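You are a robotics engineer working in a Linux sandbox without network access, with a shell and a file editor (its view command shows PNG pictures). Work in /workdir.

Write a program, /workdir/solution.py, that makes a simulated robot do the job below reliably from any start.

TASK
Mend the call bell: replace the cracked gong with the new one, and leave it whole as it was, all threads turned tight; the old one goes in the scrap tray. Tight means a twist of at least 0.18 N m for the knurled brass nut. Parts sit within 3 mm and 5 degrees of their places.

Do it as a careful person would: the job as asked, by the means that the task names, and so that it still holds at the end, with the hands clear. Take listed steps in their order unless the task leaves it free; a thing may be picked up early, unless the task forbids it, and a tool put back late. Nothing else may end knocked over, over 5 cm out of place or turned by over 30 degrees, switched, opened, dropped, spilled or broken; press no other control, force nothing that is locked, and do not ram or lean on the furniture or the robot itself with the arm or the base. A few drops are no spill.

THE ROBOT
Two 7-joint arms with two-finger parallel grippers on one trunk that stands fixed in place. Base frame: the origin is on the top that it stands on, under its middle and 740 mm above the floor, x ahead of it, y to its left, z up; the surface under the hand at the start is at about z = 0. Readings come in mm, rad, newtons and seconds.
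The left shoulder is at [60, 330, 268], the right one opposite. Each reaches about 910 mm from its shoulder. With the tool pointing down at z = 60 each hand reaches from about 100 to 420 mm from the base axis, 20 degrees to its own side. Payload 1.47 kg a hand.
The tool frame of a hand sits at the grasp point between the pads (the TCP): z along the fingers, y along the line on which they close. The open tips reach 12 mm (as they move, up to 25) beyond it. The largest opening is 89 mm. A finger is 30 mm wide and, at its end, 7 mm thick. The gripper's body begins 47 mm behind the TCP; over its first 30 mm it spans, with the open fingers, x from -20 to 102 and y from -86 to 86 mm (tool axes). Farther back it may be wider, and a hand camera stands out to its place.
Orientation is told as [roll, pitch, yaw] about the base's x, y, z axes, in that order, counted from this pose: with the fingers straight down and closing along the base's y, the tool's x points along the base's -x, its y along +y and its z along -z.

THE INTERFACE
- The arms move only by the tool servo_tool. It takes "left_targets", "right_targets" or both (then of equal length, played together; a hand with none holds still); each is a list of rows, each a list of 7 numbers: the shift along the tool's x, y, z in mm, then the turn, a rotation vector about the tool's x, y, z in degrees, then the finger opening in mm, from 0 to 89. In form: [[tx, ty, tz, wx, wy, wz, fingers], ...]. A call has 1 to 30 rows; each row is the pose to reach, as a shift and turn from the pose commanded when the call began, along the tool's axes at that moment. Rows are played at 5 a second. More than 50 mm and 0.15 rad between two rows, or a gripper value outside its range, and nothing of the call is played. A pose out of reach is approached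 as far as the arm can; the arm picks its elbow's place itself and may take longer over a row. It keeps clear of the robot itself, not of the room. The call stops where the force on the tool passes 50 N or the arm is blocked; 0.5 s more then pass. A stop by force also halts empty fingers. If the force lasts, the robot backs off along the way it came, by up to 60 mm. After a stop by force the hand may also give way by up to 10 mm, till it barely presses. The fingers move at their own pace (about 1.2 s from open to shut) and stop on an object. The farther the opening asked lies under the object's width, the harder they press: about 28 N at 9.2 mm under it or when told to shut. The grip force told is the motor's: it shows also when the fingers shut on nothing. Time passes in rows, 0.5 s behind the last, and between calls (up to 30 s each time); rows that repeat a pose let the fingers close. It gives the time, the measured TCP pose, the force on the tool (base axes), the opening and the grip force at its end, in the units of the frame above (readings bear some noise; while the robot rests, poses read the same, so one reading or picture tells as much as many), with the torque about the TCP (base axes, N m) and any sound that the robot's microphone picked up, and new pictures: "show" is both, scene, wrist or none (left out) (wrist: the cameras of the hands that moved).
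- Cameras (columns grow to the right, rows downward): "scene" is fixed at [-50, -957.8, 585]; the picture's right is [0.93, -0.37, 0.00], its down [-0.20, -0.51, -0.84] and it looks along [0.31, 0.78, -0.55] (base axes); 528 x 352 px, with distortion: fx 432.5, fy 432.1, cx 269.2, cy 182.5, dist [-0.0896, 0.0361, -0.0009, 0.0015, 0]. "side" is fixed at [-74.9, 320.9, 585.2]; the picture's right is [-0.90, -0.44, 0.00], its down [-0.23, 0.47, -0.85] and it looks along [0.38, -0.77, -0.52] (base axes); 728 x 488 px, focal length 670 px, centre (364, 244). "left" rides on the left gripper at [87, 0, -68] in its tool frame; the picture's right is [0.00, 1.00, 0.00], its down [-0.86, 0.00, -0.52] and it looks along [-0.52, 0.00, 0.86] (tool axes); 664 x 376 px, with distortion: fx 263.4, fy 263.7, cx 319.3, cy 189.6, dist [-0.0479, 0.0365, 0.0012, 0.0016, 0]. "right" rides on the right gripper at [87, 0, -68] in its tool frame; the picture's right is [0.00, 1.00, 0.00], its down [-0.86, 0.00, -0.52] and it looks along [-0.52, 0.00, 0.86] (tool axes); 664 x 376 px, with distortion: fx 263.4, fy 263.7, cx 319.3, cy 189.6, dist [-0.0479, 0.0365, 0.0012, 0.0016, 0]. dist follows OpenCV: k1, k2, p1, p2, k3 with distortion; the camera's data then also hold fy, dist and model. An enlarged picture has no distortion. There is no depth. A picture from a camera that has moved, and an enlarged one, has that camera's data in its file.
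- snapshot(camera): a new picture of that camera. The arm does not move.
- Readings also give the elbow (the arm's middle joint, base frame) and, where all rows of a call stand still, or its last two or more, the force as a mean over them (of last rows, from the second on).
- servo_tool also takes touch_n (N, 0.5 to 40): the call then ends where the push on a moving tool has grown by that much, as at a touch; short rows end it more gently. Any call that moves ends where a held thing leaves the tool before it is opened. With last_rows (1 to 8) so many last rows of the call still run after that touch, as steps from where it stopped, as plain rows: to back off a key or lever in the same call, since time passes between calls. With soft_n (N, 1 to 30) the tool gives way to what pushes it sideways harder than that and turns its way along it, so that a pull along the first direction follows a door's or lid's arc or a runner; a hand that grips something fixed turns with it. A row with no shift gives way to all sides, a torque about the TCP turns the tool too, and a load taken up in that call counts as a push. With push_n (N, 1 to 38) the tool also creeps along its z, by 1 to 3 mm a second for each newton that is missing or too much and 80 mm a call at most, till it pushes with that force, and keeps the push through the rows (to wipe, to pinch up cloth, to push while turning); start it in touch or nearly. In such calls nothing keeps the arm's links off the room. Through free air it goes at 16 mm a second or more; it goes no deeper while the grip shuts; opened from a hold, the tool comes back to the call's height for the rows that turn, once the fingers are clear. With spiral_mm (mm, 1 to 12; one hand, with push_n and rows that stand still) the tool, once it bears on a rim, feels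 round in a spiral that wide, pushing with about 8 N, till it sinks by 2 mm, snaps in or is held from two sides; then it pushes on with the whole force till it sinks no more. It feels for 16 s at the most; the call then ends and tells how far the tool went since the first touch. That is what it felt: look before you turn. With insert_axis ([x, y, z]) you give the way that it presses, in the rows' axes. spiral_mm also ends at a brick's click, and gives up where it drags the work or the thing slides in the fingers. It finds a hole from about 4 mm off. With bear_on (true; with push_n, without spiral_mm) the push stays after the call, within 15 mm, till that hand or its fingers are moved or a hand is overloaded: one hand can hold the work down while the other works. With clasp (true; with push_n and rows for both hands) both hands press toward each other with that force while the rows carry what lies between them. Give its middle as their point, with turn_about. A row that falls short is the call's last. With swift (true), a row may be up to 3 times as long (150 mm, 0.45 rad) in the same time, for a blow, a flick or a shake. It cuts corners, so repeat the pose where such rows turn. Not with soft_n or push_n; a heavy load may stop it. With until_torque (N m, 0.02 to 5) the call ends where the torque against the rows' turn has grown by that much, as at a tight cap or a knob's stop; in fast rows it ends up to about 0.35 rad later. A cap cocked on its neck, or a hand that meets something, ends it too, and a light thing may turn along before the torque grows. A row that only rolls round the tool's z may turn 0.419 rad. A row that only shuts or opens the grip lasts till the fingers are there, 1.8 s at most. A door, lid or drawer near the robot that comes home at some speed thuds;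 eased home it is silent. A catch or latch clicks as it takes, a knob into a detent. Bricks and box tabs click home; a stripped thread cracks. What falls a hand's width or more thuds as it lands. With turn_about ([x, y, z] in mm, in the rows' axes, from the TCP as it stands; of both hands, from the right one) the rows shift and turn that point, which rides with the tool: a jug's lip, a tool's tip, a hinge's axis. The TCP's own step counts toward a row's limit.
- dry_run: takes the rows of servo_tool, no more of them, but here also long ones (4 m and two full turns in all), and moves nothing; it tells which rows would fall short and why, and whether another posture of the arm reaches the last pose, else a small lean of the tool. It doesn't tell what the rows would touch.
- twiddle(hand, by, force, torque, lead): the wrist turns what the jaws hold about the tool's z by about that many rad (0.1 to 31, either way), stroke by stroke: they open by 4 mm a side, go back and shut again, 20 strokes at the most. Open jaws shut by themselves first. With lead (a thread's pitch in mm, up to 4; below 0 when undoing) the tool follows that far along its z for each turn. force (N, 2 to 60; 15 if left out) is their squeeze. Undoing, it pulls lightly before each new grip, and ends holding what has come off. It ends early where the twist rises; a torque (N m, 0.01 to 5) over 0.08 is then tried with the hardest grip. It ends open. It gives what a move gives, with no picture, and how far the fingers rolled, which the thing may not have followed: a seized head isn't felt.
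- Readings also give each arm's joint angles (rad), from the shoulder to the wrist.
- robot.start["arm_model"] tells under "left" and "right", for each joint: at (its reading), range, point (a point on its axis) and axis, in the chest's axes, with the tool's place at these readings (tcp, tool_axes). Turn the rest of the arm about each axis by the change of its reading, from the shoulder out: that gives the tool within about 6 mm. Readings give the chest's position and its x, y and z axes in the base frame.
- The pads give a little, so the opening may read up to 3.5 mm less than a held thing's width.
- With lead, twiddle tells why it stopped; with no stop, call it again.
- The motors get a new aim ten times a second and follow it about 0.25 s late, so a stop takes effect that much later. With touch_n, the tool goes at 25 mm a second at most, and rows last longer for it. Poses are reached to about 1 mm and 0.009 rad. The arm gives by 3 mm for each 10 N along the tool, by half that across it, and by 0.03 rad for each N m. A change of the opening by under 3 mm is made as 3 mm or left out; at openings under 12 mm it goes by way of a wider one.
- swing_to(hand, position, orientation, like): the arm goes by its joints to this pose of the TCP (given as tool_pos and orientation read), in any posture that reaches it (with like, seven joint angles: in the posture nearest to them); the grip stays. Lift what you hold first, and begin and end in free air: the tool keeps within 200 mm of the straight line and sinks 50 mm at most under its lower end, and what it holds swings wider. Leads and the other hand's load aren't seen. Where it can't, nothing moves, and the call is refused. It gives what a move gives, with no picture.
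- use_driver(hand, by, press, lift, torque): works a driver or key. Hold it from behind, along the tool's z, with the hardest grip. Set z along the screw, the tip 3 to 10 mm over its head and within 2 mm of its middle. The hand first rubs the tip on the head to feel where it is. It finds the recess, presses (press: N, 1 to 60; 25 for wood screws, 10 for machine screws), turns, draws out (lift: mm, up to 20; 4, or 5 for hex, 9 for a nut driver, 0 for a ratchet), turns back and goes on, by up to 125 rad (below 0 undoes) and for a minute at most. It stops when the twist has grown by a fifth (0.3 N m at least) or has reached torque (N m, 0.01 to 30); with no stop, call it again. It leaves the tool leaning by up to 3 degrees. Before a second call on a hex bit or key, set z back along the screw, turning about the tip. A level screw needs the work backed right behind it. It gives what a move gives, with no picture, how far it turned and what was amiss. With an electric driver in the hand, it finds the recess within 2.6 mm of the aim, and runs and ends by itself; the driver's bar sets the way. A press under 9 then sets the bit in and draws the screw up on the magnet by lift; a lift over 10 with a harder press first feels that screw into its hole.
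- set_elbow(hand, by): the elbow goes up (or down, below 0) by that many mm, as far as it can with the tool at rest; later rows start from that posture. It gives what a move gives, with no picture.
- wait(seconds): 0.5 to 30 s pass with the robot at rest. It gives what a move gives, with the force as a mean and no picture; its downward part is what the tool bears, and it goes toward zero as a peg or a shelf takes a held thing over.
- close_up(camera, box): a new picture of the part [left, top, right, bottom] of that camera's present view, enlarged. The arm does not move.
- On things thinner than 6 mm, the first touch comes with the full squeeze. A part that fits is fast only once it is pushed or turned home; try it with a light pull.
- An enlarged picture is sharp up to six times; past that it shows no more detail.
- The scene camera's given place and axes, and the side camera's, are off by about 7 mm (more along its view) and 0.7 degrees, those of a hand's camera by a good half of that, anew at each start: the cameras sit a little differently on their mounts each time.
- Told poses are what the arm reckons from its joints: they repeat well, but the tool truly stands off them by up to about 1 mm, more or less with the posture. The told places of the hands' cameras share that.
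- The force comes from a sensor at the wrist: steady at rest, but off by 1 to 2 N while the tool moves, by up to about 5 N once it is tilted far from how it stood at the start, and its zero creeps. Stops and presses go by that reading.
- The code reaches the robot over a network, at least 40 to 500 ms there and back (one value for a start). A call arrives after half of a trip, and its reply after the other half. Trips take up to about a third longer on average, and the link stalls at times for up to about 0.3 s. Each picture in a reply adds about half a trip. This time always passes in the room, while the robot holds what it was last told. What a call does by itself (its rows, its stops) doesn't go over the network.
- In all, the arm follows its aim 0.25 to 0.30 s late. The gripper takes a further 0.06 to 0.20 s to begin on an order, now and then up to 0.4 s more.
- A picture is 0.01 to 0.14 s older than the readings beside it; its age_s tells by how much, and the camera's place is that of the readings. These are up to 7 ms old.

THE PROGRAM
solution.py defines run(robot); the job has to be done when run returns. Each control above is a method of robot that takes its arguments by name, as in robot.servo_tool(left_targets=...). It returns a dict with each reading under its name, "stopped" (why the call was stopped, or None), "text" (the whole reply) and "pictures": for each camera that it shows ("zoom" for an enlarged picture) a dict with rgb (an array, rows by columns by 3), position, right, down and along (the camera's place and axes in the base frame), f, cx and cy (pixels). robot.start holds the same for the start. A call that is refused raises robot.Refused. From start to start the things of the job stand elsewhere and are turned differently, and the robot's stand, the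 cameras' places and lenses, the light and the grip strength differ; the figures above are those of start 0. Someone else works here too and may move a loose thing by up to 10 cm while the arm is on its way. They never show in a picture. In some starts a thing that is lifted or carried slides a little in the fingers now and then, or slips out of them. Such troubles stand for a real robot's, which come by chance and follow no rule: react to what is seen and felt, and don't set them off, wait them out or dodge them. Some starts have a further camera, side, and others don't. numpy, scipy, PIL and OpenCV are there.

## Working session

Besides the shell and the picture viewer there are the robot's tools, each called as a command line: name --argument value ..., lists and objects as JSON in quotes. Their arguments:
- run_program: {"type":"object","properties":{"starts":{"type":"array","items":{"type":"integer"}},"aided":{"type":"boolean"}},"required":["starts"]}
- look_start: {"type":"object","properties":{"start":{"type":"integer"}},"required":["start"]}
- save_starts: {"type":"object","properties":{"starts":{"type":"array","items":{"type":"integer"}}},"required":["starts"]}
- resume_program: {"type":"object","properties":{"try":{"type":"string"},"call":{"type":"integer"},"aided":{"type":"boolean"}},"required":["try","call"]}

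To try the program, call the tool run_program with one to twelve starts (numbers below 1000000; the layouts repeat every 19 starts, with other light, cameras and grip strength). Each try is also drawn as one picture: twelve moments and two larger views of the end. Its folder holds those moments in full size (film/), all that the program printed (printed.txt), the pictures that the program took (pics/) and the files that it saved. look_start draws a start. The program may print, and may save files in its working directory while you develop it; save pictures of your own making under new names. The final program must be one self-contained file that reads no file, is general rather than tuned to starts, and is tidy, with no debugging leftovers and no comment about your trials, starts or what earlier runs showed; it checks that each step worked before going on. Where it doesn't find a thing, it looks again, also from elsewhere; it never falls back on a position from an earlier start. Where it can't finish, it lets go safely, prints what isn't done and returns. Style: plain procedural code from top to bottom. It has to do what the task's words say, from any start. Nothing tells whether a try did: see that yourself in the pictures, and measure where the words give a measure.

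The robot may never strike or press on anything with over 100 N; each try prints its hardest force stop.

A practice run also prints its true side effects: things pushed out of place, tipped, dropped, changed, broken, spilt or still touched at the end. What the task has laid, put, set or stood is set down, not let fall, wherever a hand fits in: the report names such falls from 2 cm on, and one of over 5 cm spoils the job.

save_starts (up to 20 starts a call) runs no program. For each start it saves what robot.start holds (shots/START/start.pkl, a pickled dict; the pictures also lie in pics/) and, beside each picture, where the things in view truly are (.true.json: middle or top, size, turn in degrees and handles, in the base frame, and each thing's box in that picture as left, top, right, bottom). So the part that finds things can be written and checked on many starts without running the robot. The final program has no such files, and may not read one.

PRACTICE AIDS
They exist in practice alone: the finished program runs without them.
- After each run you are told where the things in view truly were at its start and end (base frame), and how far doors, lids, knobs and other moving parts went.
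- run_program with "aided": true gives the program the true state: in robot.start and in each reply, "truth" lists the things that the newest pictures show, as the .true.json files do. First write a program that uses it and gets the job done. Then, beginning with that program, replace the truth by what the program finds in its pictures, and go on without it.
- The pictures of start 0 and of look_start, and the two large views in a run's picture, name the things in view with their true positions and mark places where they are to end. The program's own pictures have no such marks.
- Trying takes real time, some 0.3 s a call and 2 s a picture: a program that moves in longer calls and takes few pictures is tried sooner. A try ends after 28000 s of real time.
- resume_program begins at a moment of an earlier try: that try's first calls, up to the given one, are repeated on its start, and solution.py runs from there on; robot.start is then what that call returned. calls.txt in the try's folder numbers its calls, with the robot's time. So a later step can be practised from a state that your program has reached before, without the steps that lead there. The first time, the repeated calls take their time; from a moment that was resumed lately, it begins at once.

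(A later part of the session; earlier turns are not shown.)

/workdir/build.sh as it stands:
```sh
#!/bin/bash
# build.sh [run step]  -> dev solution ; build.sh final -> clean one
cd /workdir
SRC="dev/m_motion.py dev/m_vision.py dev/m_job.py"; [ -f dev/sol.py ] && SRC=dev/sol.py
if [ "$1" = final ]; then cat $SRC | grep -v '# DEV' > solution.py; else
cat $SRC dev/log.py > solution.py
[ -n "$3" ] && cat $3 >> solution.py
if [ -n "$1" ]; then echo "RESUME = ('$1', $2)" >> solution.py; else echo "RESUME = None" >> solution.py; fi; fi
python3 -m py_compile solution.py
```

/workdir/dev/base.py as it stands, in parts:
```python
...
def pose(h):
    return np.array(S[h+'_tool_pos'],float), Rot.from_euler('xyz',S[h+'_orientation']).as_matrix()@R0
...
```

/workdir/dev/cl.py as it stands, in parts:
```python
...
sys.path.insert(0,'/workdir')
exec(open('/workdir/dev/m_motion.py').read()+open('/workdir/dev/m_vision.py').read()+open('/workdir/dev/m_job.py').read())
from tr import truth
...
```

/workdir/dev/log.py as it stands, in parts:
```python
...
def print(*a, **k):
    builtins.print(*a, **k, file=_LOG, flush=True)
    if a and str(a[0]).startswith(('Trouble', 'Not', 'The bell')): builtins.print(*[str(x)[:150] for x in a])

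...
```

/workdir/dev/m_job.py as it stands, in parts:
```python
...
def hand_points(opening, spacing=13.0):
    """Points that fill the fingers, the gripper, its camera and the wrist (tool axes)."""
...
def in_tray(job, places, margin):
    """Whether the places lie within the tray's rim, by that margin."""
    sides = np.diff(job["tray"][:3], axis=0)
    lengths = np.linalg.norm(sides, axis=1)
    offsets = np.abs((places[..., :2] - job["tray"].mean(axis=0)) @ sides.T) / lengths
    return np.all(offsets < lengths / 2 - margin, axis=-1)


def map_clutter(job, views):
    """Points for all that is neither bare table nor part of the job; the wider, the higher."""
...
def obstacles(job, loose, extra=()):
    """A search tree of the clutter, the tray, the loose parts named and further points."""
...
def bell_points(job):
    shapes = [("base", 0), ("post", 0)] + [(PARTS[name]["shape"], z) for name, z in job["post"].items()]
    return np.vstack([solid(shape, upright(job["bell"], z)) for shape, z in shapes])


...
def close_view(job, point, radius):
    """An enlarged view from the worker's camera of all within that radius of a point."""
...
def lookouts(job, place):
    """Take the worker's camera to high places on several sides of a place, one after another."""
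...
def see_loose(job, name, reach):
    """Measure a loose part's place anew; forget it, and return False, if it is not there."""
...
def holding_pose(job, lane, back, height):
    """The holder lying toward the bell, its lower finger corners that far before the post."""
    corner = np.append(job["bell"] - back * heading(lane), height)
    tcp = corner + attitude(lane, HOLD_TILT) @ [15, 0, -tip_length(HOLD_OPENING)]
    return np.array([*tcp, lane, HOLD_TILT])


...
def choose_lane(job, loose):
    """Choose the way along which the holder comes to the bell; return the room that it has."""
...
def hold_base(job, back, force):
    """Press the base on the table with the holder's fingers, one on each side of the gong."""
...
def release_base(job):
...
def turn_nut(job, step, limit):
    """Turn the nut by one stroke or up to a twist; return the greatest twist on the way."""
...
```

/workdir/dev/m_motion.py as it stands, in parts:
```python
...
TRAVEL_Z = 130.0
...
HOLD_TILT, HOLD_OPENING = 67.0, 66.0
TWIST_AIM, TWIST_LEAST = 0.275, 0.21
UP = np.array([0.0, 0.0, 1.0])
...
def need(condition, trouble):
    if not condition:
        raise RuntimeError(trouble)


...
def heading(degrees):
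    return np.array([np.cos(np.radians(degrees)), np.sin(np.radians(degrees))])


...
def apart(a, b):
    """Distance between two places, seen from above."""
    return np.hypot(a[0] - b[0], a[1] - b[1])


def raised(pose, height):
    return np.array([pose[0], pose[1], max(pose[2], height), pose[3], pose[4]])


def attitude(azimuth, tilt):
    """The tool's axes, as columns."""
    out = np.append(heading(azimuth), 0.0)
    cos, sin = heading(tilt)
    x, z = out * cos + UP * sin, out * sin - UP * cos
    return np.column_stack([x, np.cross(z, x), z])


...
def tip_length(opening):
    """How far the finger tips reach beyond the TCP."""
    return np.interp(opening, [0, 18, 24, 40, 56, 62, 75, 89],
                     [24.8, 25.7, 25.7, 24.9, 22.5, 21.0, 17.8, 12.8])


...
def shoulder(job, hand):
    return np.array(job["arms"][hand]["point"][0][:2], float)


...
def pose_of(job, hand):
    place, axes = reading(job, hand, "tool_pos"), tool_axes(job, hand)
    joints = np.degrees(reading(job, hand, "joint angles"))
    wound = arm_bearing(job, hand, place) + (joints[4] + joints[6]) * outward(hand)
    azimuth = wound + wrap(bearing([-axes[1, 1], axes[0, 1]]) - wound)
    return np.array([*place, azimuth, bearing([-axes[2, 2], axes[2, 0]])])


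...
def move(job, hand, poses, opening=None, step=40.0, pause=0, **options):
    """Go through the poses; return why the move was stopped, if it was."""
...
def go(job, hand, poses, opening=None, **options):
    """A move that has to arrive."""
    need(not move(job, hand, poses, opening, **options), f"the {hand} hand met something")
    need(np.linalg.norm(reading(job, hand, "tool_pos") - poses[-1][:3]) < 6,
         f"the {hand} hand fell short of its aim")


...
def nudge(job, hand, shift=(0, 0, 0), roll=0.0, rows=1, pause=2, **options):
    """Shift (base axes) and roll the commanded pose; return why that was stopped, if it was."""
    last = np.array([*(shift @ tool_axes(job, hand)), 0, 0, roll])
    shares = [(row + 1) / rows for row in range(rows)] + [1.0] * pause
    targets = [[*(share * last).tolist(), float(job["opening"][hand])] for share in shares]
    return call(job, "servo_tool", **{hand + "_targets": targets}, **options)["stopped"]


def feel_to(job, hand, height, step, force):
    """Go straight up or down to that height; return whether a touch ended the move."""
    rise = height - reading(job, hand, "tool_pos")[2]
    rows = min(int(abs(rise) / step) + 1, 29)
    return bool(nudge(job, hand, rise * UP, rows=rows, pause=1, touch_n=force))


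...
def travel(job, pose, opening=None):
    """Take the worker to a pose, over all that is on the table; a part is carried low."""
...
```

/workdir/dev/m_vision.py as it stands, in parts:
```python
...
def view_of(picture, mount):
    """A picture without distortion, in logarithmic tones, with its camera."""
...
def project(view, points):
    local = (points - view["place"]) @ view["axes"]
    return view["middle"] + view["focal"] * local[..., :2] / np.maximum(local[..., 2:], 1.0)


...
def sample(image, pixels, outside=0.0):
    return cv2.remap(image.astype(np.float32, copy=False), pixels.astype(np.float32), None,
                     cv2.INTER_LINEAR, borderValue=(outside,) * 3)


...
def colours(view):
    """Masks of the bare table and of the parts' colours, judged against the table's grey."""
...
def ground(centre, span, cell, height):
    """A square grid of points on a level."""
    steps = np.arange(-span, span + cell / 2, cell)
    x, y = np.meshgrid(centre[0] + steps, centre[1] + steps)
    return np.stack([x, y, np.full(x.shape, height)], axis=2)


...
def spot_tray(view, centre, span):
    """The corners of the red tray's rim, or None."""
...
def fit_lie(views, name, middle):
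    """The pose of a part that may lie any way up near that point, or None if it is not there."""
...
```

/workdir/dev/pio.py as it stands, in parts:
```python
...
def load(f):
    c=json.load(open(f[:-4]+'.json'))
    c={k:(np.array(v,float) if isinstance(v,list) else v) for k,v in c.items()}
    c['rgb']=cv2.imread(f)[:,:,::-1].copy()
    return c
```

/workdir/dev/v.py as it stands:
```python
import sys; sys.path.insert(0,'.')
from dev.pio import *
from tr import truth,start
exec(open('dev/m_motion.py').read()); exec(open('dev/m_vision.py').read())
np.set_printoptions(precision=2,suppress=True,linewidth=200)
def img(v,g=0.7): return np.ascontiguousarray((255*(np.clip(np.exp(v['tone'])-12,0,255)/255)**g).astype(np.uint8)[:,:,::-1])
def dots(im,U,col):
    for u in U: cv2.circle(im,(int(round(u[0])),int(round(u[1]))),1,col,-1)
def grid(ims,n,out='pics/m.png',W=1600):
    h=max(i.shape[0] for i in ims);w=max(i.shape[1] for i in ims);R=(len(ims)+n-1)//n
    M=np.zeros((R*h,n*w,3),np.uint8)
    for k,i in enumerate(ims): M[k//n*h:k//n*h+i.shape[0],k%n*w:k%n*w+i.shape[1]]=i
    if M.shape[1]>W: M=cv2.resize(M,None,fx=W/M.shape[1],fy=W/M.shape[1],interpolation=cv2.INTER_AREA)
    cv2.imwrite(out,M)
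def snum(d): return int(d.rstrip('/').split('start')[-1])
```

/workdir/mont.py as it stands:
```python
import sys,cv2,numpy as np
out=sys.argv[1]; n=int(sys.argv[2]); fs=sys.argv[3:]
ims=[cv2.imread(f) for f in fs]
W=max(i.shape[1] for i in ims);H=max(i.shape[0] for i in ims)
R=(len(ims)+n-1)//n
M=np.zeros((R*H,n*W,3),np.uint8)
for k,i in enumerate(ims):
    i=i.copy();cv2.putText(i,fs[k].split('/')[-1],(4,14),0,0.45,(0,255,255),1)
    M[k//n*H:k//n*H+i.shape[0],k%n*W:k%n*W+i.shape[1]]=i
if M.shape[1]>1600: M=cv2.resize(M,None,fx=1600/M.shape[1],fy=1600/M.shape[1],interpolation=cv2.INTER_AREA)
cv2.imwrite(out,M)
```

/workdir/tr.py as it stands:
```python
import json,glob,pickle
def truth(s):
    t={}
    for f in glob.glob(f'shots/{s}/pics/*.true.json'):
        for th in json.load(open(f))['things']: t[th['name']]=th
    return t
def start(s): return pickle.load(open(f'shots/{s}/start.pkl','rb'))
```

```bash
cd /workdir && python3 - <<'E'
import glob,re,collections
D=collections.defaultdict(list)
for d in sorted(glob.glob('runs/028*')+glob.glob('runs/030*')):
    if d[-2:] in('57','59','66','72','61'): continue
    for l in open(d+'/log.txt'):
        m=re.match(r'(SEEN|POST|INHAND|BELL) ([a-z ]*)\[.*\] ([-\d.]+) ([-\d.]+)',l)
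        if m: D[m[1],m[2]].append((float(m[3]),float(m[4]),d[-2:]))
for k,v in sorted(D.items()):
    v.sort(); print(k,len(v),'low',[(a,c) for a,b,c in v[:6]],'swell',min(b for a,b,c in v if a>.5),max(b for a,b,c in v if a>.5))
E
grep -n -B2 "SEEN cap\|LIE" runs/028_start46/log.txt | cut -c1-200; head -5 runs/028_start46/calls.txt; ls runs/028_start46/pics | grep png | sed -n 20,30p
```

```text
('BELL', '') 350 low [(0.46, '56'), (0.46, '48'), (0.51, '71'), (0.56, '63'), (0.56, '49'), (0.56, '46')] swell -0.5 0.4
('INHAND', 'cap ') 12 low [(0.83, '49'), (0.85, '48'), (0.88, '71'), (0.88, '46'), (0.89, '69'), (0.9, '56')] swell -0.15 -0.02
('INHAND', 'collar ') 12 low [(0.94, '64'), (0.96, '70'), (0.97, '49'), (0.97, '73'), (0.97, '71'), (0.99, '43')] swell -0.18 0.0
('INHAND', 'new gong ') 12 low [(0.79, '46'), (0.82, '64'), (0.83, '43'), (0.85, '49'), (0.85, '71'), (0.86, '73')] swell -0.63 0.01
('INHAND', 'nut ') 12 low [(0.85, '71'), (0.88, '48'), (0.88, '63'), (0.89, '46'), (0.93, '49'), (0.93, '58')] swell -0.19 0.04
('POST', 'cap ') 38 low [(0.81, '58'), (0.83, '58'), (0.83, '56'), (0.85, '43'), (0.89, '70'), (0.89, '56')] swell -0.12 0.08
('POST', 'collar ') 24 low [(0.86, '63'), (0.89, '58'), (0.89, '69'), (0.9, '46'), (0.9, '71'), (0.92, '43')] swell 0.08 0.23
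('POST', 'cracked gong ') 12 low [(0.53, '56'), (0.53, '73'), (0.54, '69'), (0.6, '49'), (0.62, '64'), (0.62, '58')] swell 0.02 0.62
('POST', 'new gong ') 12 low [(0.67, '64'), (0.67, '58'), (0.68, '63'), (0.69, '69'), (0.71, '56'), (0.71, '49')] swell -0.23 0.17
('POST', 'nut ') 24 low [(0.74, '49'), (0.83, '48'), (0.83, '69'), (0.83, '43'), (0.83, '73'), (0.85, '49')] swell -0.09 0.08
('SEEN', 'cap ') 41 low [(0.0, '46'), (0.83, '56'), (0.89, '46'), (0.9, '71'), (0.92, '46'), (0.94, '70')] swell -0.13 0.05
('SEEN', 'collar ') 36 low [(0.89, '63'), (0.93, '70'), (0.93, '63'), (0.93, '58'), (0.93, '70'), (0.94, '69')] swell -0.05 0.16
('SEEN', 'cracked gong ') 12 low [(0.76, '58'), (0.85, '70'), (0.85, '56'), (0.86, '69'), (0.86, '49'), (0.86, '63')] swell -0.16 0.02
('SEEN', 'new gong ') 45 low [(0.0, '56'), (0.0, '63'), (0.0, '69'), (0.64, '49'), (0.65, '56'), (0.67, '71')] swell -0.71 -0.14
('SEEN', 'nut ') 36 low [(0.72, '46'), (0.75, '48'), (0.76, '58'), (0.78, '69'), (0.78, '70'), (0.78, '71')] swell -0.14 0.08
89-   #63 se l t121 262.2 211.2 130.1 89.5 0.1 F 0.0 -0.2 0.1 Tz 0.0 w 30.8 g 0 | 
90-   #64 close_up {'camera': 'left', 'box': [282, 125, 349, 191]}
91:SEEN cap [261.85 210.67   0.     0.     0.  ] 1.0 -0.03
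--
448-   #282 se l t850 261.8 210.2 129.8 89.5 0.0 F 0.0 0.1 -0.2 Tz -0.01 w 34.4 g 0 | 
449-   #283 close_up {'camera': 'left', 'box': [280, 120, 352, 192]}
450:SEEN cap [261.93 210.31   0.     0.     0.  ] 1.0 0.0
--
454-      TRUE cap [205, 277, 7] y-103 t0
455-   #286 close_up {'camera': 'left', 'box': [262, 200, 366, 303]}
456:SEEN cap [263.8  208.74   0.     0.     0.  ] 0.0 0.0
--
469-   #298 se l t887 261.9 256.1 279.6 89.8 0.0 F 0.1 0.1 -0.3 Tz -0.01 w 88.7 g 0 | 
470-   #299 close_up {'camera': 'left', 'box': [214, 34, 329, 148]}
471:LIE cap 0.83 [204.9 277.5   0.6 135.    2.8] [[0.47, -0.12], [0.67, -0.07], [0.78, -0.25]]
--
474-   #301 se l t893 202.6 280.9 130.6 130.1 15.8 F -0.1 0.1 0.0 Tz -0.01 w 34.0 g 0 | 
475-   #302 close_up {'camera': 'left', 'box': [281, 168, 348, 235]}
476:SEEN cap [205.26 276.66   0.   135.     0.  ] 1.0 0.01
--
478-   #304 se l t898 203.4 279.1 30.8 130.0 15.8 F 0.2 0.0 -0.3 Tz 0.0 w 34.0 g 0 | 
479-   #305 close_up {'camera': 'left', 'box': [265, 215, 363, 313]}
480:SEEN cap [205.3  276.28   0.   135.     0.  ] 0.92 0.05
--
496-   #313 se l t914 256.5 232.5 129.9 123.2 15.8 F -0.1 0.1 -0.1 Tz -0.01 w 30.8 g 0 | 
497-   #314 close_up {'camera': 'left', 'box': [284, 169, 348, 233]}
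498:SEEN cap [258.68 229.67   0.     0.     0.  ] 0.89 0.01
--
501-   #316 se l t918 259.1 229.2 129.7 123.2 -0.1 F 0.1 -0.1 -0.3 Tz 0.0 w 34.0 g 0 | 
502-   #317 close_up {'camera': 'left', 'box': [279, 120, 351, 192]}
503:SEEN cap [258.97 229.65   0.     0.     0.  ] 1.0 -0.01
--
505-   #319 se l t922 259.5 229.7 27.7 123.2 -0.1 F -0.2 0.0 0.0 Tz 0.0 w 34.0 g 0 | 
506-   #320 close_up {'camera': 'left', 'box': [261, 199, 365, 302]}
507:SEEN cap [258.8  229.16  -0.     0.     0.  ] 0.94 0.02
1 6.2 s servo_tool
2 6.5 s snapshot
3 8.2 s servo_tool
4 13.3 s servo_tool
5 13.6 s snapshot
035_zoom.png
037_zoom.png
044_zoom.png
062_zoom.png
065_zoom.png
082_zoom.png
084_zoom.png
085_zoom.png
088_zoom.png
091_zoom.png
104_zoom.png
```

```bash
cd /workdir && ls runs/028_start46/pics | grep png | tail -22 | tr '\n' ' '; python3 mont.py pics/m.png 3 $(ls runs/028_start46/pics/*.png | tail -18 | head -6)
```

```text
285_zoom.png 288_zoom.png 306_zoom.png 324_zoom.png 327_zoom.png 330_left.png 332_left.png 335_left.png 337_zoom.png 339_zoom.png 341_zoom.png 344_zoom.png 347_zoom.png 356_zoom.png 359_zoom.png 363_zoom.png 368_zoom.png 369_zoom.png 375_zoom.png 376_zoom.png 387_zoom.png 388_zoom.png 
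```

View /workdir/pics/m.png

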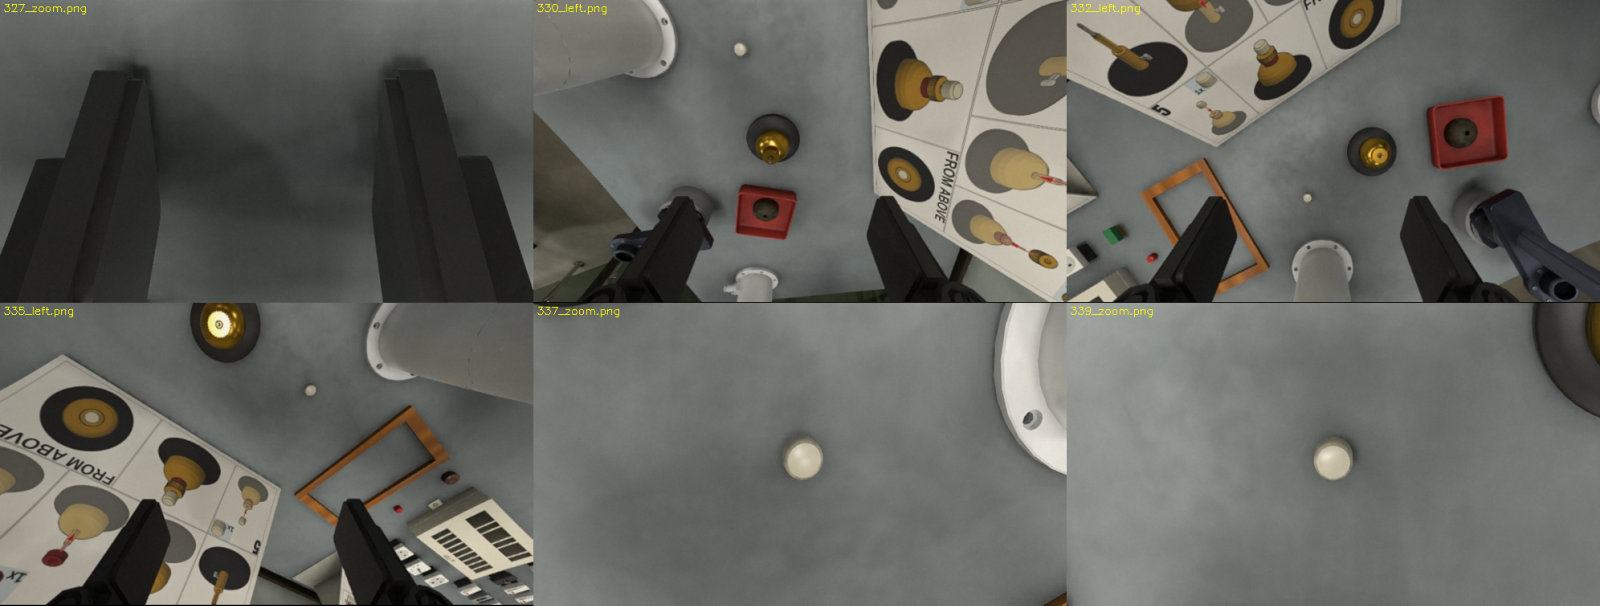

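```bash
cd /workdir && cat > ed.py <<'E'
def sub(f,a,b):
    f='/workdir/dev/'+f+'.py'; s=open(f).read()
    assert s.count(a)==1,(f,s.count(a),a[:60])
    open(f,'w').write(s.replace(a,b))
E
mkdir -p bak && cp dev/m_*.py bak/ && python3 - <<'E'
from ed import sub
sub('m_vision','''    points = ground(centre, span, 1.5, 30.0)
    red = sample(colours(view)["red"], project(view, points)) > 0.5
''','''    points, mask = ground(centre, span, 1.5, 0.0), colours(view)["red"]
    red = np.all([sample(mask, project(view, points + z * UP)) > 0.5 for z in (0, TRAY_RIM)], axis=0)
''')
sub('m_vision','min(box[1]) > 105 and max(box[1]) < 165','min(box[1]) > 100 and max(box[1]) < 155')
sub('m_motion','TRAY_FLOOR = 4.0\n','TRAY_FLOOR, TRAY_RIM = 4.0, 30.0\n')
sub('m_job','for z in (2, 10, 20, 30)]','for z in np.linspace(2, TRAY_RIM, 5)]')
sub('m_job','''    depth = 5.0 * ndimage.distance_transform_edt(~bare)
    return np.vstack([points[~bare & (5 + 1.5 * depth >= z) & (1.5 * depth < z + 60)] + z * UP
                      for z in range(2, 260, 10)])''','''    height = 11.0 * ndimage.distance_transform_edt(~bare)
    return np.vstack([points[(height > z) & (height < z + 65)] + z * UP for z in range(2, 260, 10)])''')
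sub('m_job','''    placed = pose[:3] + points @ attitude(*pose[3:]).T
    return min(tree.query(placed, distance_upper_bound=30)[0].min(), 30)''','''    """The room round points that ride with the hand; the more of them touch, the less."""
    gaps, _ = tree.query(pose[:3] + points @ attitude(*pose[3:]).T, distance_upper_bound=30)
    return min(gaps.min(), 30) - 0.05 * np.sum(gaps < 4)''')
E
cat > dev/l2.py <<'E'
exec(open('dev/v.py').read()); exec(open('dev/m_job.py').read())
import pickle
for d in sorted(glob.glob('runs/028*')+glob.glob('runs/030*')):
    job=pickle.load(open(d+'/job2.pkl','rb')); h=job['worker']
    fs=sorted(glob.glob(f'{d}/pics/*_{h}.png')); fs=[f for f in fs if not f.split('/')[-1].startswith('000')][1:4]
    wide=[view_of(load(f),job['mount']) for f in fs]
    tr=[spot_tray(v,job['bell'],480) for v in wide]; tr=[t for t in tr if t is not None]
    job['tray']=max(tr,key=lambda c:cv2.contourArea(c.astype(np.float32)))
    job['clutter']=map_clutter(job,wide)
    T=truth(snum(d)%19).get('scrap tray')
    print(snum(d)%19,len(tr),T and (job['tray'].mean(0)-T['centre'][:2]).round(),np.linalg.norm(np.diff(job['tray'][:3],axis=0),axis=1).round(),end=' ')
    choose_lane(job,job['loose'])
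E
python3 dev/l2.py
```

```text
5 2 [ 0. -1.] [129. 121.] LANE [-0.3, -0.9, -1.1, -1.2, -1.0, -0.7, -0.1, 0.0, 0.7, 1.3, 1.7, 7.1, 7.0] 51 -125 -125
8 3 None [122. 129.] LANE [-0.5, -0.0, -0.3, -0.4, -0.1, 0.7, 0.8, 3.3, 3.5, 3.2, 2.9, 4.5, 7.8] 54 124 97
10 2 [ 1. -1.] [121. 130.] LANE [2.9, 3.5, 4.2, 5.5, 1.1, -1.9, -5.6, -10.6, -16.5, -22.4, -26.7, -30.9, -31.3] 27 89 89
11 2 [-2. -1.] [122. 128.] LANE [23.6, 21.0, 19.1, 17.7, 16.3, 15.6, 15.1, 15.3, 15.9, 12.8, 9.5, 7.9, 7.0] 27 -94 -94
18 2 [ 1. -1.] [128. 118.] LANE [30.0, 30.0, 30.0, 30.0, 30.0, 30.0, 30.0, 30.0, 30.0, 30.0, 30.0, 30.0, 30.0] 27 -94 -94
0 2 [-0. -1.] [129. 121.] LANE [8.6, 10.5, 11.1, 9.8, 9.0, 8.6, 8.5, 9.2, 10.2, 12.3, 15.0, 17.0, 19.5] 48 -119 -119
1 2 [-1. -1.] [122. 129.] LANE [10.9, 10.4, 11.5, 14.9, 19.8, 26.4, 29.8, 30.0, 30.0, 30.0, 30.0, 30.0, 30.0] 27 -102 -102
2 2 [ 1. -0.] [122. 129.] LANE [30.0, 30.0, 30.0, 30.0, 30.0, 30.0, 30.0, 30.0, 30.0, 30.0, 30.0, 21.2, 12.7] 27 -94 -94
4 2 [-1. -2.] [122. 129.] LANE [9.3, 7.9, 7.5, 4.4, 1.2, 1.2, 0.0, -0.2, -0.3, -0.4, -0.0, -0.7, -0.1] 18 -90 -90
6 2 [-0. -2.] [128. 121.] LANE [8.5, 9.8, 10.9, 9.5, 8.6, 8.1, 7.9, 8.4, 9.6, 11.5, 14.1, 16.2, 18.7] 48 -116 -116
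7 2 [-0. -1.] [121. 127.] LANE [1.0, -0.4, -0.7, -1.0, -1.0, -1.2, -1.5, -0.8, -0.4, 0.2, 0.5, 1.3, 4.9] 54 -123 -123
9 2 [-1. -1.] [122. 129.] LANE [27.9, 30.0, 30.0, 30.0, 30.0, 30.0, 30.0, 30.0, 30.0, 26.9, 19.5, 12.3, 5.5] 27 -97 -97
12 2 [ 2. -0.] [122. 129.] LANE [26.1, 23.9, 17.0, 11.2, 7.3, 5.8, 6.0, 6.2, 6.4, 6.0, 5.8, 7.2, 10.9] 24 -94 -94
13 2 [ 0. -0.] [129. 122.] LANE [-0.3, -0.2, 0.8, 1.4, 3.7, 7.0, 7.3, 8.7, 11.8, 13.4, 12.5, 12.0, 11.9] 45 -119 -119
14 2 [ 2. -0.] [121. 129.] LANE [-0.4, -1.2, -0.9, -0.7, -0.3, 0.3, 0.1, 1.1, 4.4, 3.0, 3.4, 4.6, 8.3] 54 124 97
15 3 None [122. 130.] LANE [9.8, 8.6, 6.5, 1.3, 1.0, 0.0, -0.4, -1.1, -1.0, -1.2, -1.0, -0.6, 0.2] 18 -91 -91
16 2 [-2. -2.] [121. 129.] LANE [29.5, 29.3, 30.0, 30.0, 30.0, 30.0, 30.0, 30.0, 30.0, 30.0, 30.0, 30.0, 30.0] 27 -97 -97
```

```bash
cd /workdir && python3 - <<'E'
from ed import sub
# looks
sub('m_job','''def lookouts(job, place):''','''def lookouts(job, place, height=280):''')
sub('m_job','''    for height, roll, tilt in ((280, 110 * side, 0), (320, 0, 25), (280, -110 * side, 0)):
        travel(job, [*over, height, angle + roll, tilt], 89)''','''    for rise, roll, tilt in ((0, 110 * side, 0), (40, 0, 25), (0, -110 * side, 0)):
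        travel(job, [*over, height + rise, angle + roll, tilt], 89)''')
sub('m_job','''            pose = fit_lie([close_view(job, point, 70) for _ in lookouts(job, point)], name, point)
''','''            close = [close_view(job, point, part["width"] / 2 + 26) for _ in lookouts(job, point, 190)]
            pose = fit_lie(close, name, point)
''')
sub('m_vision','''    if sum(seen["share"] > 0.6 and abs(seen["swell"]) < 0.6 for seen in traces) < 2:
        return None''','''    clear = sum(seen["share"] > 0.6 and abs(seen["swell"]) < 0.6 for seen in traces)
    if clear < 2 or score < (0.7 if name == "cap" else 0.9):
        return None''')
# pick up
sub('m_job','''    pose = job["loose"][name] + grasp
    go(job, hand, [raised(pose, pose[2] + 40 if apart(pose, job["bell"]) > 80 else TRAVEL_Z)])
    go(job, hand, [pose], step=5, pause=2, touch_n=4)
    if not see_loose(job, name, 4):
        feel_to(job, hand, pose[2] + 40, 5, 10)
        return False
''','''    go(job, hand, [raised(job["loose"][name] + grasp, pose_of(job, hand)[2])])
    for over in (35, 0):
        pose = job["loose"][name] + grasp
        touched = move(job, hand, [raised(pose, pose[2] + over)], step=5, pause=2, touch_n=4)
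        if touched or not see_loose(job, name, 4):
            feel_to(job, hand, pose_of(job, hand)[2] + 35, 5, 10)
            return False
''')
# placing
sub('m_job','''    middle = np.array([place[0], place[1], floor + height])
    return np.array([*(middle - attitude(azimuth, tilt) @ held["middle"]), azimuth, tilt])''','''    tcp = np.array([place[0], place[1], floor + height]) - attitude(azimuth, tilt) @ held["middle"]
    on_finger_tips = floor + np.abs(heading(tilt)) @ [tip_length(part["width"]), 15]
    return raised([*tcp, azimuth, tilt], on_finger_tips)''')
sub('m_job','''    """Set the held part on a free spot near the bell, out of the holder's lane."""''','''    """Set the held part on a free spot of the table near the bell."""''')
sub('m_job','''    lane = holding_pose(job, job["lane"], 15, 12)
    holder = lane[:3] + hand_points(HOLD_OPENING) @ attitude(*lane[3:]).T
    tree = obstacles(job, job["loose"], [bell_points(job), holder])
''','''    taken = [bell_points(job)]
    if held["name"] not in ("nut", "collar"):  # These are back on the post before the holder returns.
        lane = holding_pose(job, job["lane"], 15, 12)
        taken.append(lane[:3] + hand_points(HOLD_OPENING) @ attitude(*lane[3:]).T)
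    tree = obstacles(job, job["loose"], taken)
    tall = cKDTree(job["clutter"][job["clutter"][:, 2] > 40, :2])
''')
sub('m_job','''            if apart(place, shoulder(job, hand)) < 222:
                continue
''','''            if apart(place, shoulder(job, hand)) < 222 or in_tray(job, place, 0):
                continue
            detour = 0.05 * (distance + apart(place, here)) + 0.3 * max(95 - tall.query(place)[0], 0)
''')
sub('m_job','''                cost = 0.05 * (distance + apart(place, here)) + 0.06 * abs(azimuth - here[3])
                options.append((cost, np.array([*(place + stance[0] * heading(azimuth)), stance[2],
                                                azimuth, stance[4]])))''','''                pose = np.array([*(place + stance[0] * heading(azimuth)), stance[2], azimuth, stance[4]])
                options.append((detour + 0.06 * abs(azimuth - here[3]), pose))''')
# threading
sub('m_job','if seen["share"] < 0.5 or np.linalg.norm(slide) > 1.8:','if seen["share"] < 0.62 or np.linalg.norm(slide) > 1.8:')
sub('m_job','''    feel_to(job, hand, target[2] - 4, 2, 3)
    for _ in range(2):
        print("LANDED", name, (pose_of(job, hand) - target)[:3].round(2))  # DEV
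        if pose_of(job, hand)[2] > target[2] + 1.3:
            nudge(job, hand, push_n=8, spiral_mm=3)
''','''    for hop in range(12):
        feel_to(job, hand, target[2] - 4, 2, 3)
        print("LANDED", name, (pose_of(job, hand) - target)[:3].round(2))  # DEV
        if pose_of(job, hand)[2] < target[2] + 1.3:
            break
        aim = target[:2] + 0.45 * np.sqrt(hop) * heading(137.5 * hop)
        nudge(job, hand, 2.5 * UP, pause=0)
        nudge(job, hand, [*(aim - pose_of(job, hand)[:2]), 0.5])
    else:
        nudge(job, hand, push_n=8, spiral_mm=3)
''')
sub('m_job','''    firm = 0
    for _ in range(8):
        firm += turn_nut(job, 3, TWIST_AIM) > TWIST_LEAST
        if firm == 2:
            break
    release_base(job)
    need(firm == 2, "the nut is not tight")''','''    twists = []
    while len(twists) < 7 and sum(twist > TWIST_FIRM for twist in twists) < 2:
        twists.append(turn_nut(job, 3, TWIST_AIM))
    release_base(job)
    need(min(twists[-2:]) > TWIST_LEAST or sorted(twists)[-2] > TWIST_FIRM, "the nut is not tight")''')
sub('m_job','''    need(min(twists[-2:]) > TWIST_LEAST or sorted(twists)[-2] > TWIST_FIRM, "the nut is not tight")''','''    need(sorted(twists)[-2] > TWIST_LEAST, "the nut is not tight")''')
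sub('m_motion','TWIST_AIM, TWIST_LEAST = 0.275, 0.21','TWIST_AIM, TWIST_FIRM, TWIST_LEAST = 0.275, 0.235, 0.185')
sub('m_job','hold_base(job, 20, 11)','hold_base(job, 20, 13)')
E
./build.sh
```

```text
(no output)
```

run_program --starts '[57,63,66,67,71,72]' --aided true

```text
start 57: the program ran to its end; ended at 988 s after 324 calls; force stops 0; side effects: none; picture: runs/031_start57/film.png
truly, at the start (base frame, mm): gong middle [199.0, -174.0, 13.0], turned -5.0 degrees; red collar middle [270.0, -280.0, 51.0], turned -90.0 degrees; knurled brass nut middle [270.0, -280.0, 61.0], turned -90.0 degrees; cream plunger cap middle [270.0, -280.0, 77.0], turned -90.0 degrees; cracked gong middle [270.0, -280.0, 34.0], turned -90.0 degrees; scrap top [303.0, -461.0, 4.0], turned -60.0 degrees; scrap tray middle [303.0, -461.0, 15.0], turned -60.0 degrees; brown cover frame middle [300.0, 95.0, 5.0], turned -3.0 degrees; call bell leaflet middle [512.0, -314.0, 133.0], turned -86.0 degrees; black bell base middle [270.0, -280.0, 40.0], turned -90.0 degrees; red lens middle [310.0, 225.0, 6.0], turned -90.0 degrees; green fuse carrier middle [390.0, 250.0, 11.0], turned -91.0 degrees
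truly, at the end (base frame, mm): gong middle [271.0, -281.0, 34.0], turned 39.0 degrees; red collar middle [271.0, -281.0, 51.0], turned -60.0 degrees; knurled brass nut middle [271.0, -281.0, 61.0], turned -81.0 degrees; cream plunger cap middle [271.0, -281.0, 77.0], turned -126.0 degrees; cracked gong middle [303.0, -462.0, 17.0], turned -88.0 degrees; scrap top [303.0, -461.0, 4.0], turned -60.0 degrees; black bell base middle [271.0, -281.0, 40.0], turned -79.0 degrees; call bell leaflet middle [512.0, -314.0, 133.0], turned -86.0 degrees; brown fan knob middle [195.0, 225.0, 7.0], turned -92.0 degrees; brown cover frame middle [300.0, 95.0, 5.0], turned -3.0 degrees; red lens middle [310.0, 225.0, 6.0], turned -90.0 degrees; scrap tray middle [303.0, -461.0, 15.0], turned -60.0 degrees; green fuse carrier middle [390.0, 250.0, 11.0], turned -91.0 degrees
The bell is mended and the cracked gong is in the scrap tray.

start 63: the program ran to its end; ended at 831 s after 315 calls; force stops 0; side effects: none; picture: runs/031_start63/film.png
truly, at the start (base frame, mm): gong middle [248.0, -229.0, 13.0], turned 176.0 degrees; red collar middle [320.0, -330.0, 51.0], turned -90.0 degrees; knurled brass nut middle [320.0, -330.0, 61.0], turned -90.0 degrees; cream plunger cap middle [320.0, -330.0, 77.0], turned -90.0 degrees; cracked gong middle [320.0, -330.0, 34.0], turned -90.0 degrees; scrap top [263.0, -503.0, 4.0], turned -75.0 degrees; call bell leaflet middle [549.0, -452.0, 133.0], turned -90.0 degrees; scrap tray middle [263.0, -503.0, 15.0], turned -75.0 degrees; brown cover frame middle [350.0, 45.0, 5.0], turned -3.0 degrees; black bell base middle [320.0, -330.0, 40.0], turned -90.0 degrees; green fuse carrier middle [440.0, 200.0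, 11.0], turned -91.0 degrees; red lens middle [360.0, 175.0, 6.0], turned -90.0 degrees; brown fan knob middle [245.0, 175.0, 7.0], turned -92.0 degrees
truly, at the end (base frame, mm): gong middle [320.0, -329.0, 34.0], turned 176.0 degrees; red collar middle [320.0, -330.0, 51.0], turned -89.0 degrees; knurled brass nut middle [320.0, -330.0, 61.0], turned 43.0 degrees; cream plunger cap middle [320.0, -330.0, 77.0], turned -103.0 degrees; cracked gong middle [264.0, -504.0, 17.0], turned -97.0 degrees; scrap top [263.0, -503.0, 4.0], turned -75.0 degrees; black bell base middle [320.0, -330.0, 40.0], turned -87.0 degrees; brown fan knob middle [245.0, 175.0, 7.0], turned -92.0 degrees; red lens middle [360.0, 175.0, 6.0], turned -90.0 degrees; scrap tray middle [263.0, -503.0, 15.0], turned -75.0 degrees; call bell leaflet middle [549.0, -452.0, 133.0], turned -90.0 degrees; brown cover frame middle [350.0, 45.0, 5.0], turned -3.0 degrees; green fuse carrier middle [440.0, 200.0, 11.0], turned -91.0 degrees
The bell is mended and the cracked gong is in the scrap tray.

start 66: the program ran to its end; ended at 814 s after 323 calls; force stops 0; side effects: none; picture: runs/031_start66/film.png
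truly, at the start (base frame, mm): gong middle [191.0, -35.0, 13.0], turned 101.0 degrees; red collar middle [270.0, -230.0, 51.0], turned -90.0 degrees; knurled brass nut middle [270.0, -230.0, 61.0], turned -90.0 degrees; cream plunger cap middle [270.0, -230.0, 77.0], turned -90.0 degrees; cracked gong middle [270.0, -230.0, 34.0], turned -90.0 degrees; scrap top [277.0, -385.0, 4.0], turned -101.0 degrees; call bell leaflet middle [498.0, -294.0, 133.0], turned -88.0 degrees; brown cover frame middle [300.0, 145.0, 5.0], turned -3.0 degrees; black bell base middle [270.0, -230.0, 40.0], turned -90.0 degrees; scrap tray middle [277.0, -385.0, 15.0], turned -101.0 degrees; green fuse carrier middle [390.0, 300.0, 11.0], turned -91.0 degrees
truly, at the end (base frame, mm): gong middle [264.0, -238.0, 34.0], turned 53.0 degrees; red collar middle [263.0, -238.0, 51.0], turned -124.0 degrees; knurled brass nut middle [264.0, -237.0, 61.0], turned -59.0 degrees; cream plunger cap middle [264.0, -237.0, 77.0], turned -76.0 degrees; cracked gong middle [277.0, -385.0, 17.0], turned -94.0 degrees; scrap top [277.0, -385.0, 4.0], turned -101.0 degrees; black bell base middle [264.0, -237.0, 40.0], turned -133.0 degrees; brown cover frame middle [300.0, 145.0, 5.0], turned -3.0 degrees; call bell leaflet middle [498.0, -294.0, 133.0], turned -88.0 degrees; brown fan knob middle [195.0, 275.0, 7.0], turned -92.0 degrees; red lens middle [310.0, 275.0, 6.0], turned -90.0 degrees; scrap tray middle [277.0, -385.0, 15.0], turned -101.0 degrees; green fuse carrier middle [390.0, 300.0, 11.0], turned -91.0 degrees
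The bell is mended and the cracked gong is in the scrap tray.

start 67: the program ran to its end; ended at 1308 s after 614 calls; force stops 0; side effects: none; picture: runs/031_start67/film.png
truly, at the start (base frame, mm): gong middle [418.0, 258.0, 13.0], turned 40.0 degrees; red collar middle [311.0, 141.0, 51.0], turned -135.0 degrees; knurled brass nut middle [311.0, 141.0, 61.0], turned -135.0 degrees; cream plunger cap middle [311.0, 141.0, 77.0], turned -135.0 degrees; cracked gong middle [311.0, 141.0, 34.0], turned -135.0 degrees; scrap top [170.0, 8.0, 4.0], turned -119.0 degrees; call bell leaflet middle [533.0, -20.0, 133.0], turned -135.0 degrees; brown fan knob middle [615.0, 552.0, 7.0], turned -137.0 degrees; brown cover frame middle [598.0, 385.0, 5.0], turned -48.0 degrees; red lens middle [697.0, 470.0, 6.0], turned -135.0 degrees; black bell base middle [311.0, 141.0, 40.0], turned -135.0 degrees; green fuse carrier middle [771.0, 431.0, 11.0], turned -136.0 degrees
truly, at the end (base frame, mm): gong middle [311.0, 152.0, 34.0], turned 43.0 degrees; red collar middle [311.0, 152.0, 52.0], turned -155.0 degrees; knurled brass nut middle [311.0, 153.0, 68.0], turned 29.0 degrees; cream plunger cap middle [263.0, 229.0, 7.0], turned -130.0 degrees; cracked gong middle [170.0, 8.0, 17.0], turned -160.0 degrees; scrap top [170.0, 8.0, 4.0], turned -119.0 degrees; black bell base middle [311.0, 153.0, 40.0], turned -132.0 degrees; scrap tray middle [170.0, 8.0, 15.0], turned -119.0 degrees; call bell leaflet middle [533.0, -20.0, 133.0], turned -135.0 degrees
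Trouble: the nut is not on its seat.
Trouble: the nut does not come loose.
Trouble: the nut does not come loose.
Trouble: the base is not held down.
Trouble: the nut does not come loose.
Trouble: the nut does not come loose.
Not done: screw on the nut; tighten the nut; press on the cap.

start 71: the program ran to its end; ended at 873 s after 356 calls; force stops 0; side effects: none; picture: runs/031_start71/film.png
truly, at the start (base frame, mm): gong middle [250.0, 252.0, 13.0], turned 164.0 degrees; red collar middle [220.0, 120.0, 51.0], turned -90.0 degrees; knurled brass nut middle [220.0, 120.0, 61.0], turned -90.0 degrees; cream plunger cap middle [220.0, 120.0, 77.0], turned -90.0 degrees; cracked gong middle [220.0, 120.0, 34.0], turned -90.0 degrees; scrap top [162.0, -45.0, 4.0], turned -121.0 degrees; green fuse carrier middle [340.0, 650.0, 11.0], turned -91.0 degrees; brown cover frame middle [250.0, 495.0, 5.0], turned -3.0 degrees; call bell leaflet middle [487.0, 112.0, 133.0], turned -86.0 degrees; black bell base middle [220.0, 120.0, 40.0], turned -90.0 degrees; switch board leaflet middle [519.0, 850.0, 133.0], turned -90.0 degrees; scrap tray middle [162.0, -45.0, 15.0], turned -121.0 degrees
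truly, at the end (base frame, mm): gong middle [219.0, 123.0, 34.0], turned 180.0 degrees; red collar middle [220.0, 124.0, 51.0], turned -113.0 degrees; knurled brass nut middle [219.0, 124.0, 61.0], turned -73.0 degrees; cream plunger cap middle [219.0, 124.0, 77.0], turned -99.0 degrees; cracked gong middle [164.0, -45.0, 17.0], turned -124.0 degrees; scrap top [162.0, -45.0, 4.0], turned -121.0 degrees; black bell base middle [219.0, 124.0, 40.0], turned -88.0 degrees; call bell leaflet middle [487.0, 112.0, 133.0], turned -86.0 degrees; scrap tray middle [162.0, -45.0, 15.0], turned -121.0 degrees
The bell is mended and the cracked gong is in the scrap tray.

start 72: the program ran to its end; ended at 791 s after 303 calls; force stops 0; side effects: none; picture: runs/031_start72/film.png
truly, at the start (base frame, mm): gong middle [343.0, -238.0, 13.0], turned 98.0 degrees; red collar middle [270.0, -380.0, 51.0], turned -90.0 degrees; knurled brass nut middle [270.0, -380.0, 61.0], turned -90.0 degrees; cream plunger cap middle [270.0, -380.0, 77.0], turned -90.0 degrees; cracked gong middle [270.0, -380.0, 34.0], turned -90.0 degrees; scrap top [306.0, -521.0, 4.0], turned -96.0 degrees; call bell leaflet middle [538.0, -386.0, 133.0], turned -94.0 degrees; black bell base middle [270.0, -380.0, 40.0], turned -90.0 degrees; scrap tray middle [306.0, -521.0, 15.0], turned -96.0 degrees; brown cover frame middle [300.0, -5.0, 5.0], turned -3.0 degrees; red lens middle [310.0, 125.0, 6.0], turned -90.0 degrees; green fuse carrier middle [390.0, 150.0, 11.0], turned -91.0 degrees
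truly, at the end (base frame, mm): gong middle [269.0, -381.0, 34.0], turned 96.0 degrees; red collar middle [269.0, -382.0, 51.0], turned -122.0 degrees; knurled brass nut middle [269.0, -381.0, 61.0], turned -5.0 degrees; cream plunger cap middle [269.0, -381.0, 77.0], turned -76.0 degrees; cracked gong middle [306.0, -523.0, 17.0], turned -93.0 degrees; scrap top [306.0, -521.0, 4.0], turned -96.0 degrees; black bell base middle [269.0, -381.0, 40.0], turned -88.0 degrees; brown fan knob middle [195.0, 125.0, 7.0], turned -92.0 degrees; red lens middle [310.0, 125.0, 6.0], turned -90.0 degrees; call bell leaflet middle [538.0, -386.0, 133.0], turned -94.0 degrees; scrap tray middle [306.0, -521.0, 15.0], turned -96.0 degrees; green fuse carrier middle [390.0, 150.0, 11.0], turned -91.0 degrees; brown cover frame middle [300.0, -5.0, 5.0], turned -3.0 degrees
The bell is mended and the cracked gong is in the scrap tray.
```

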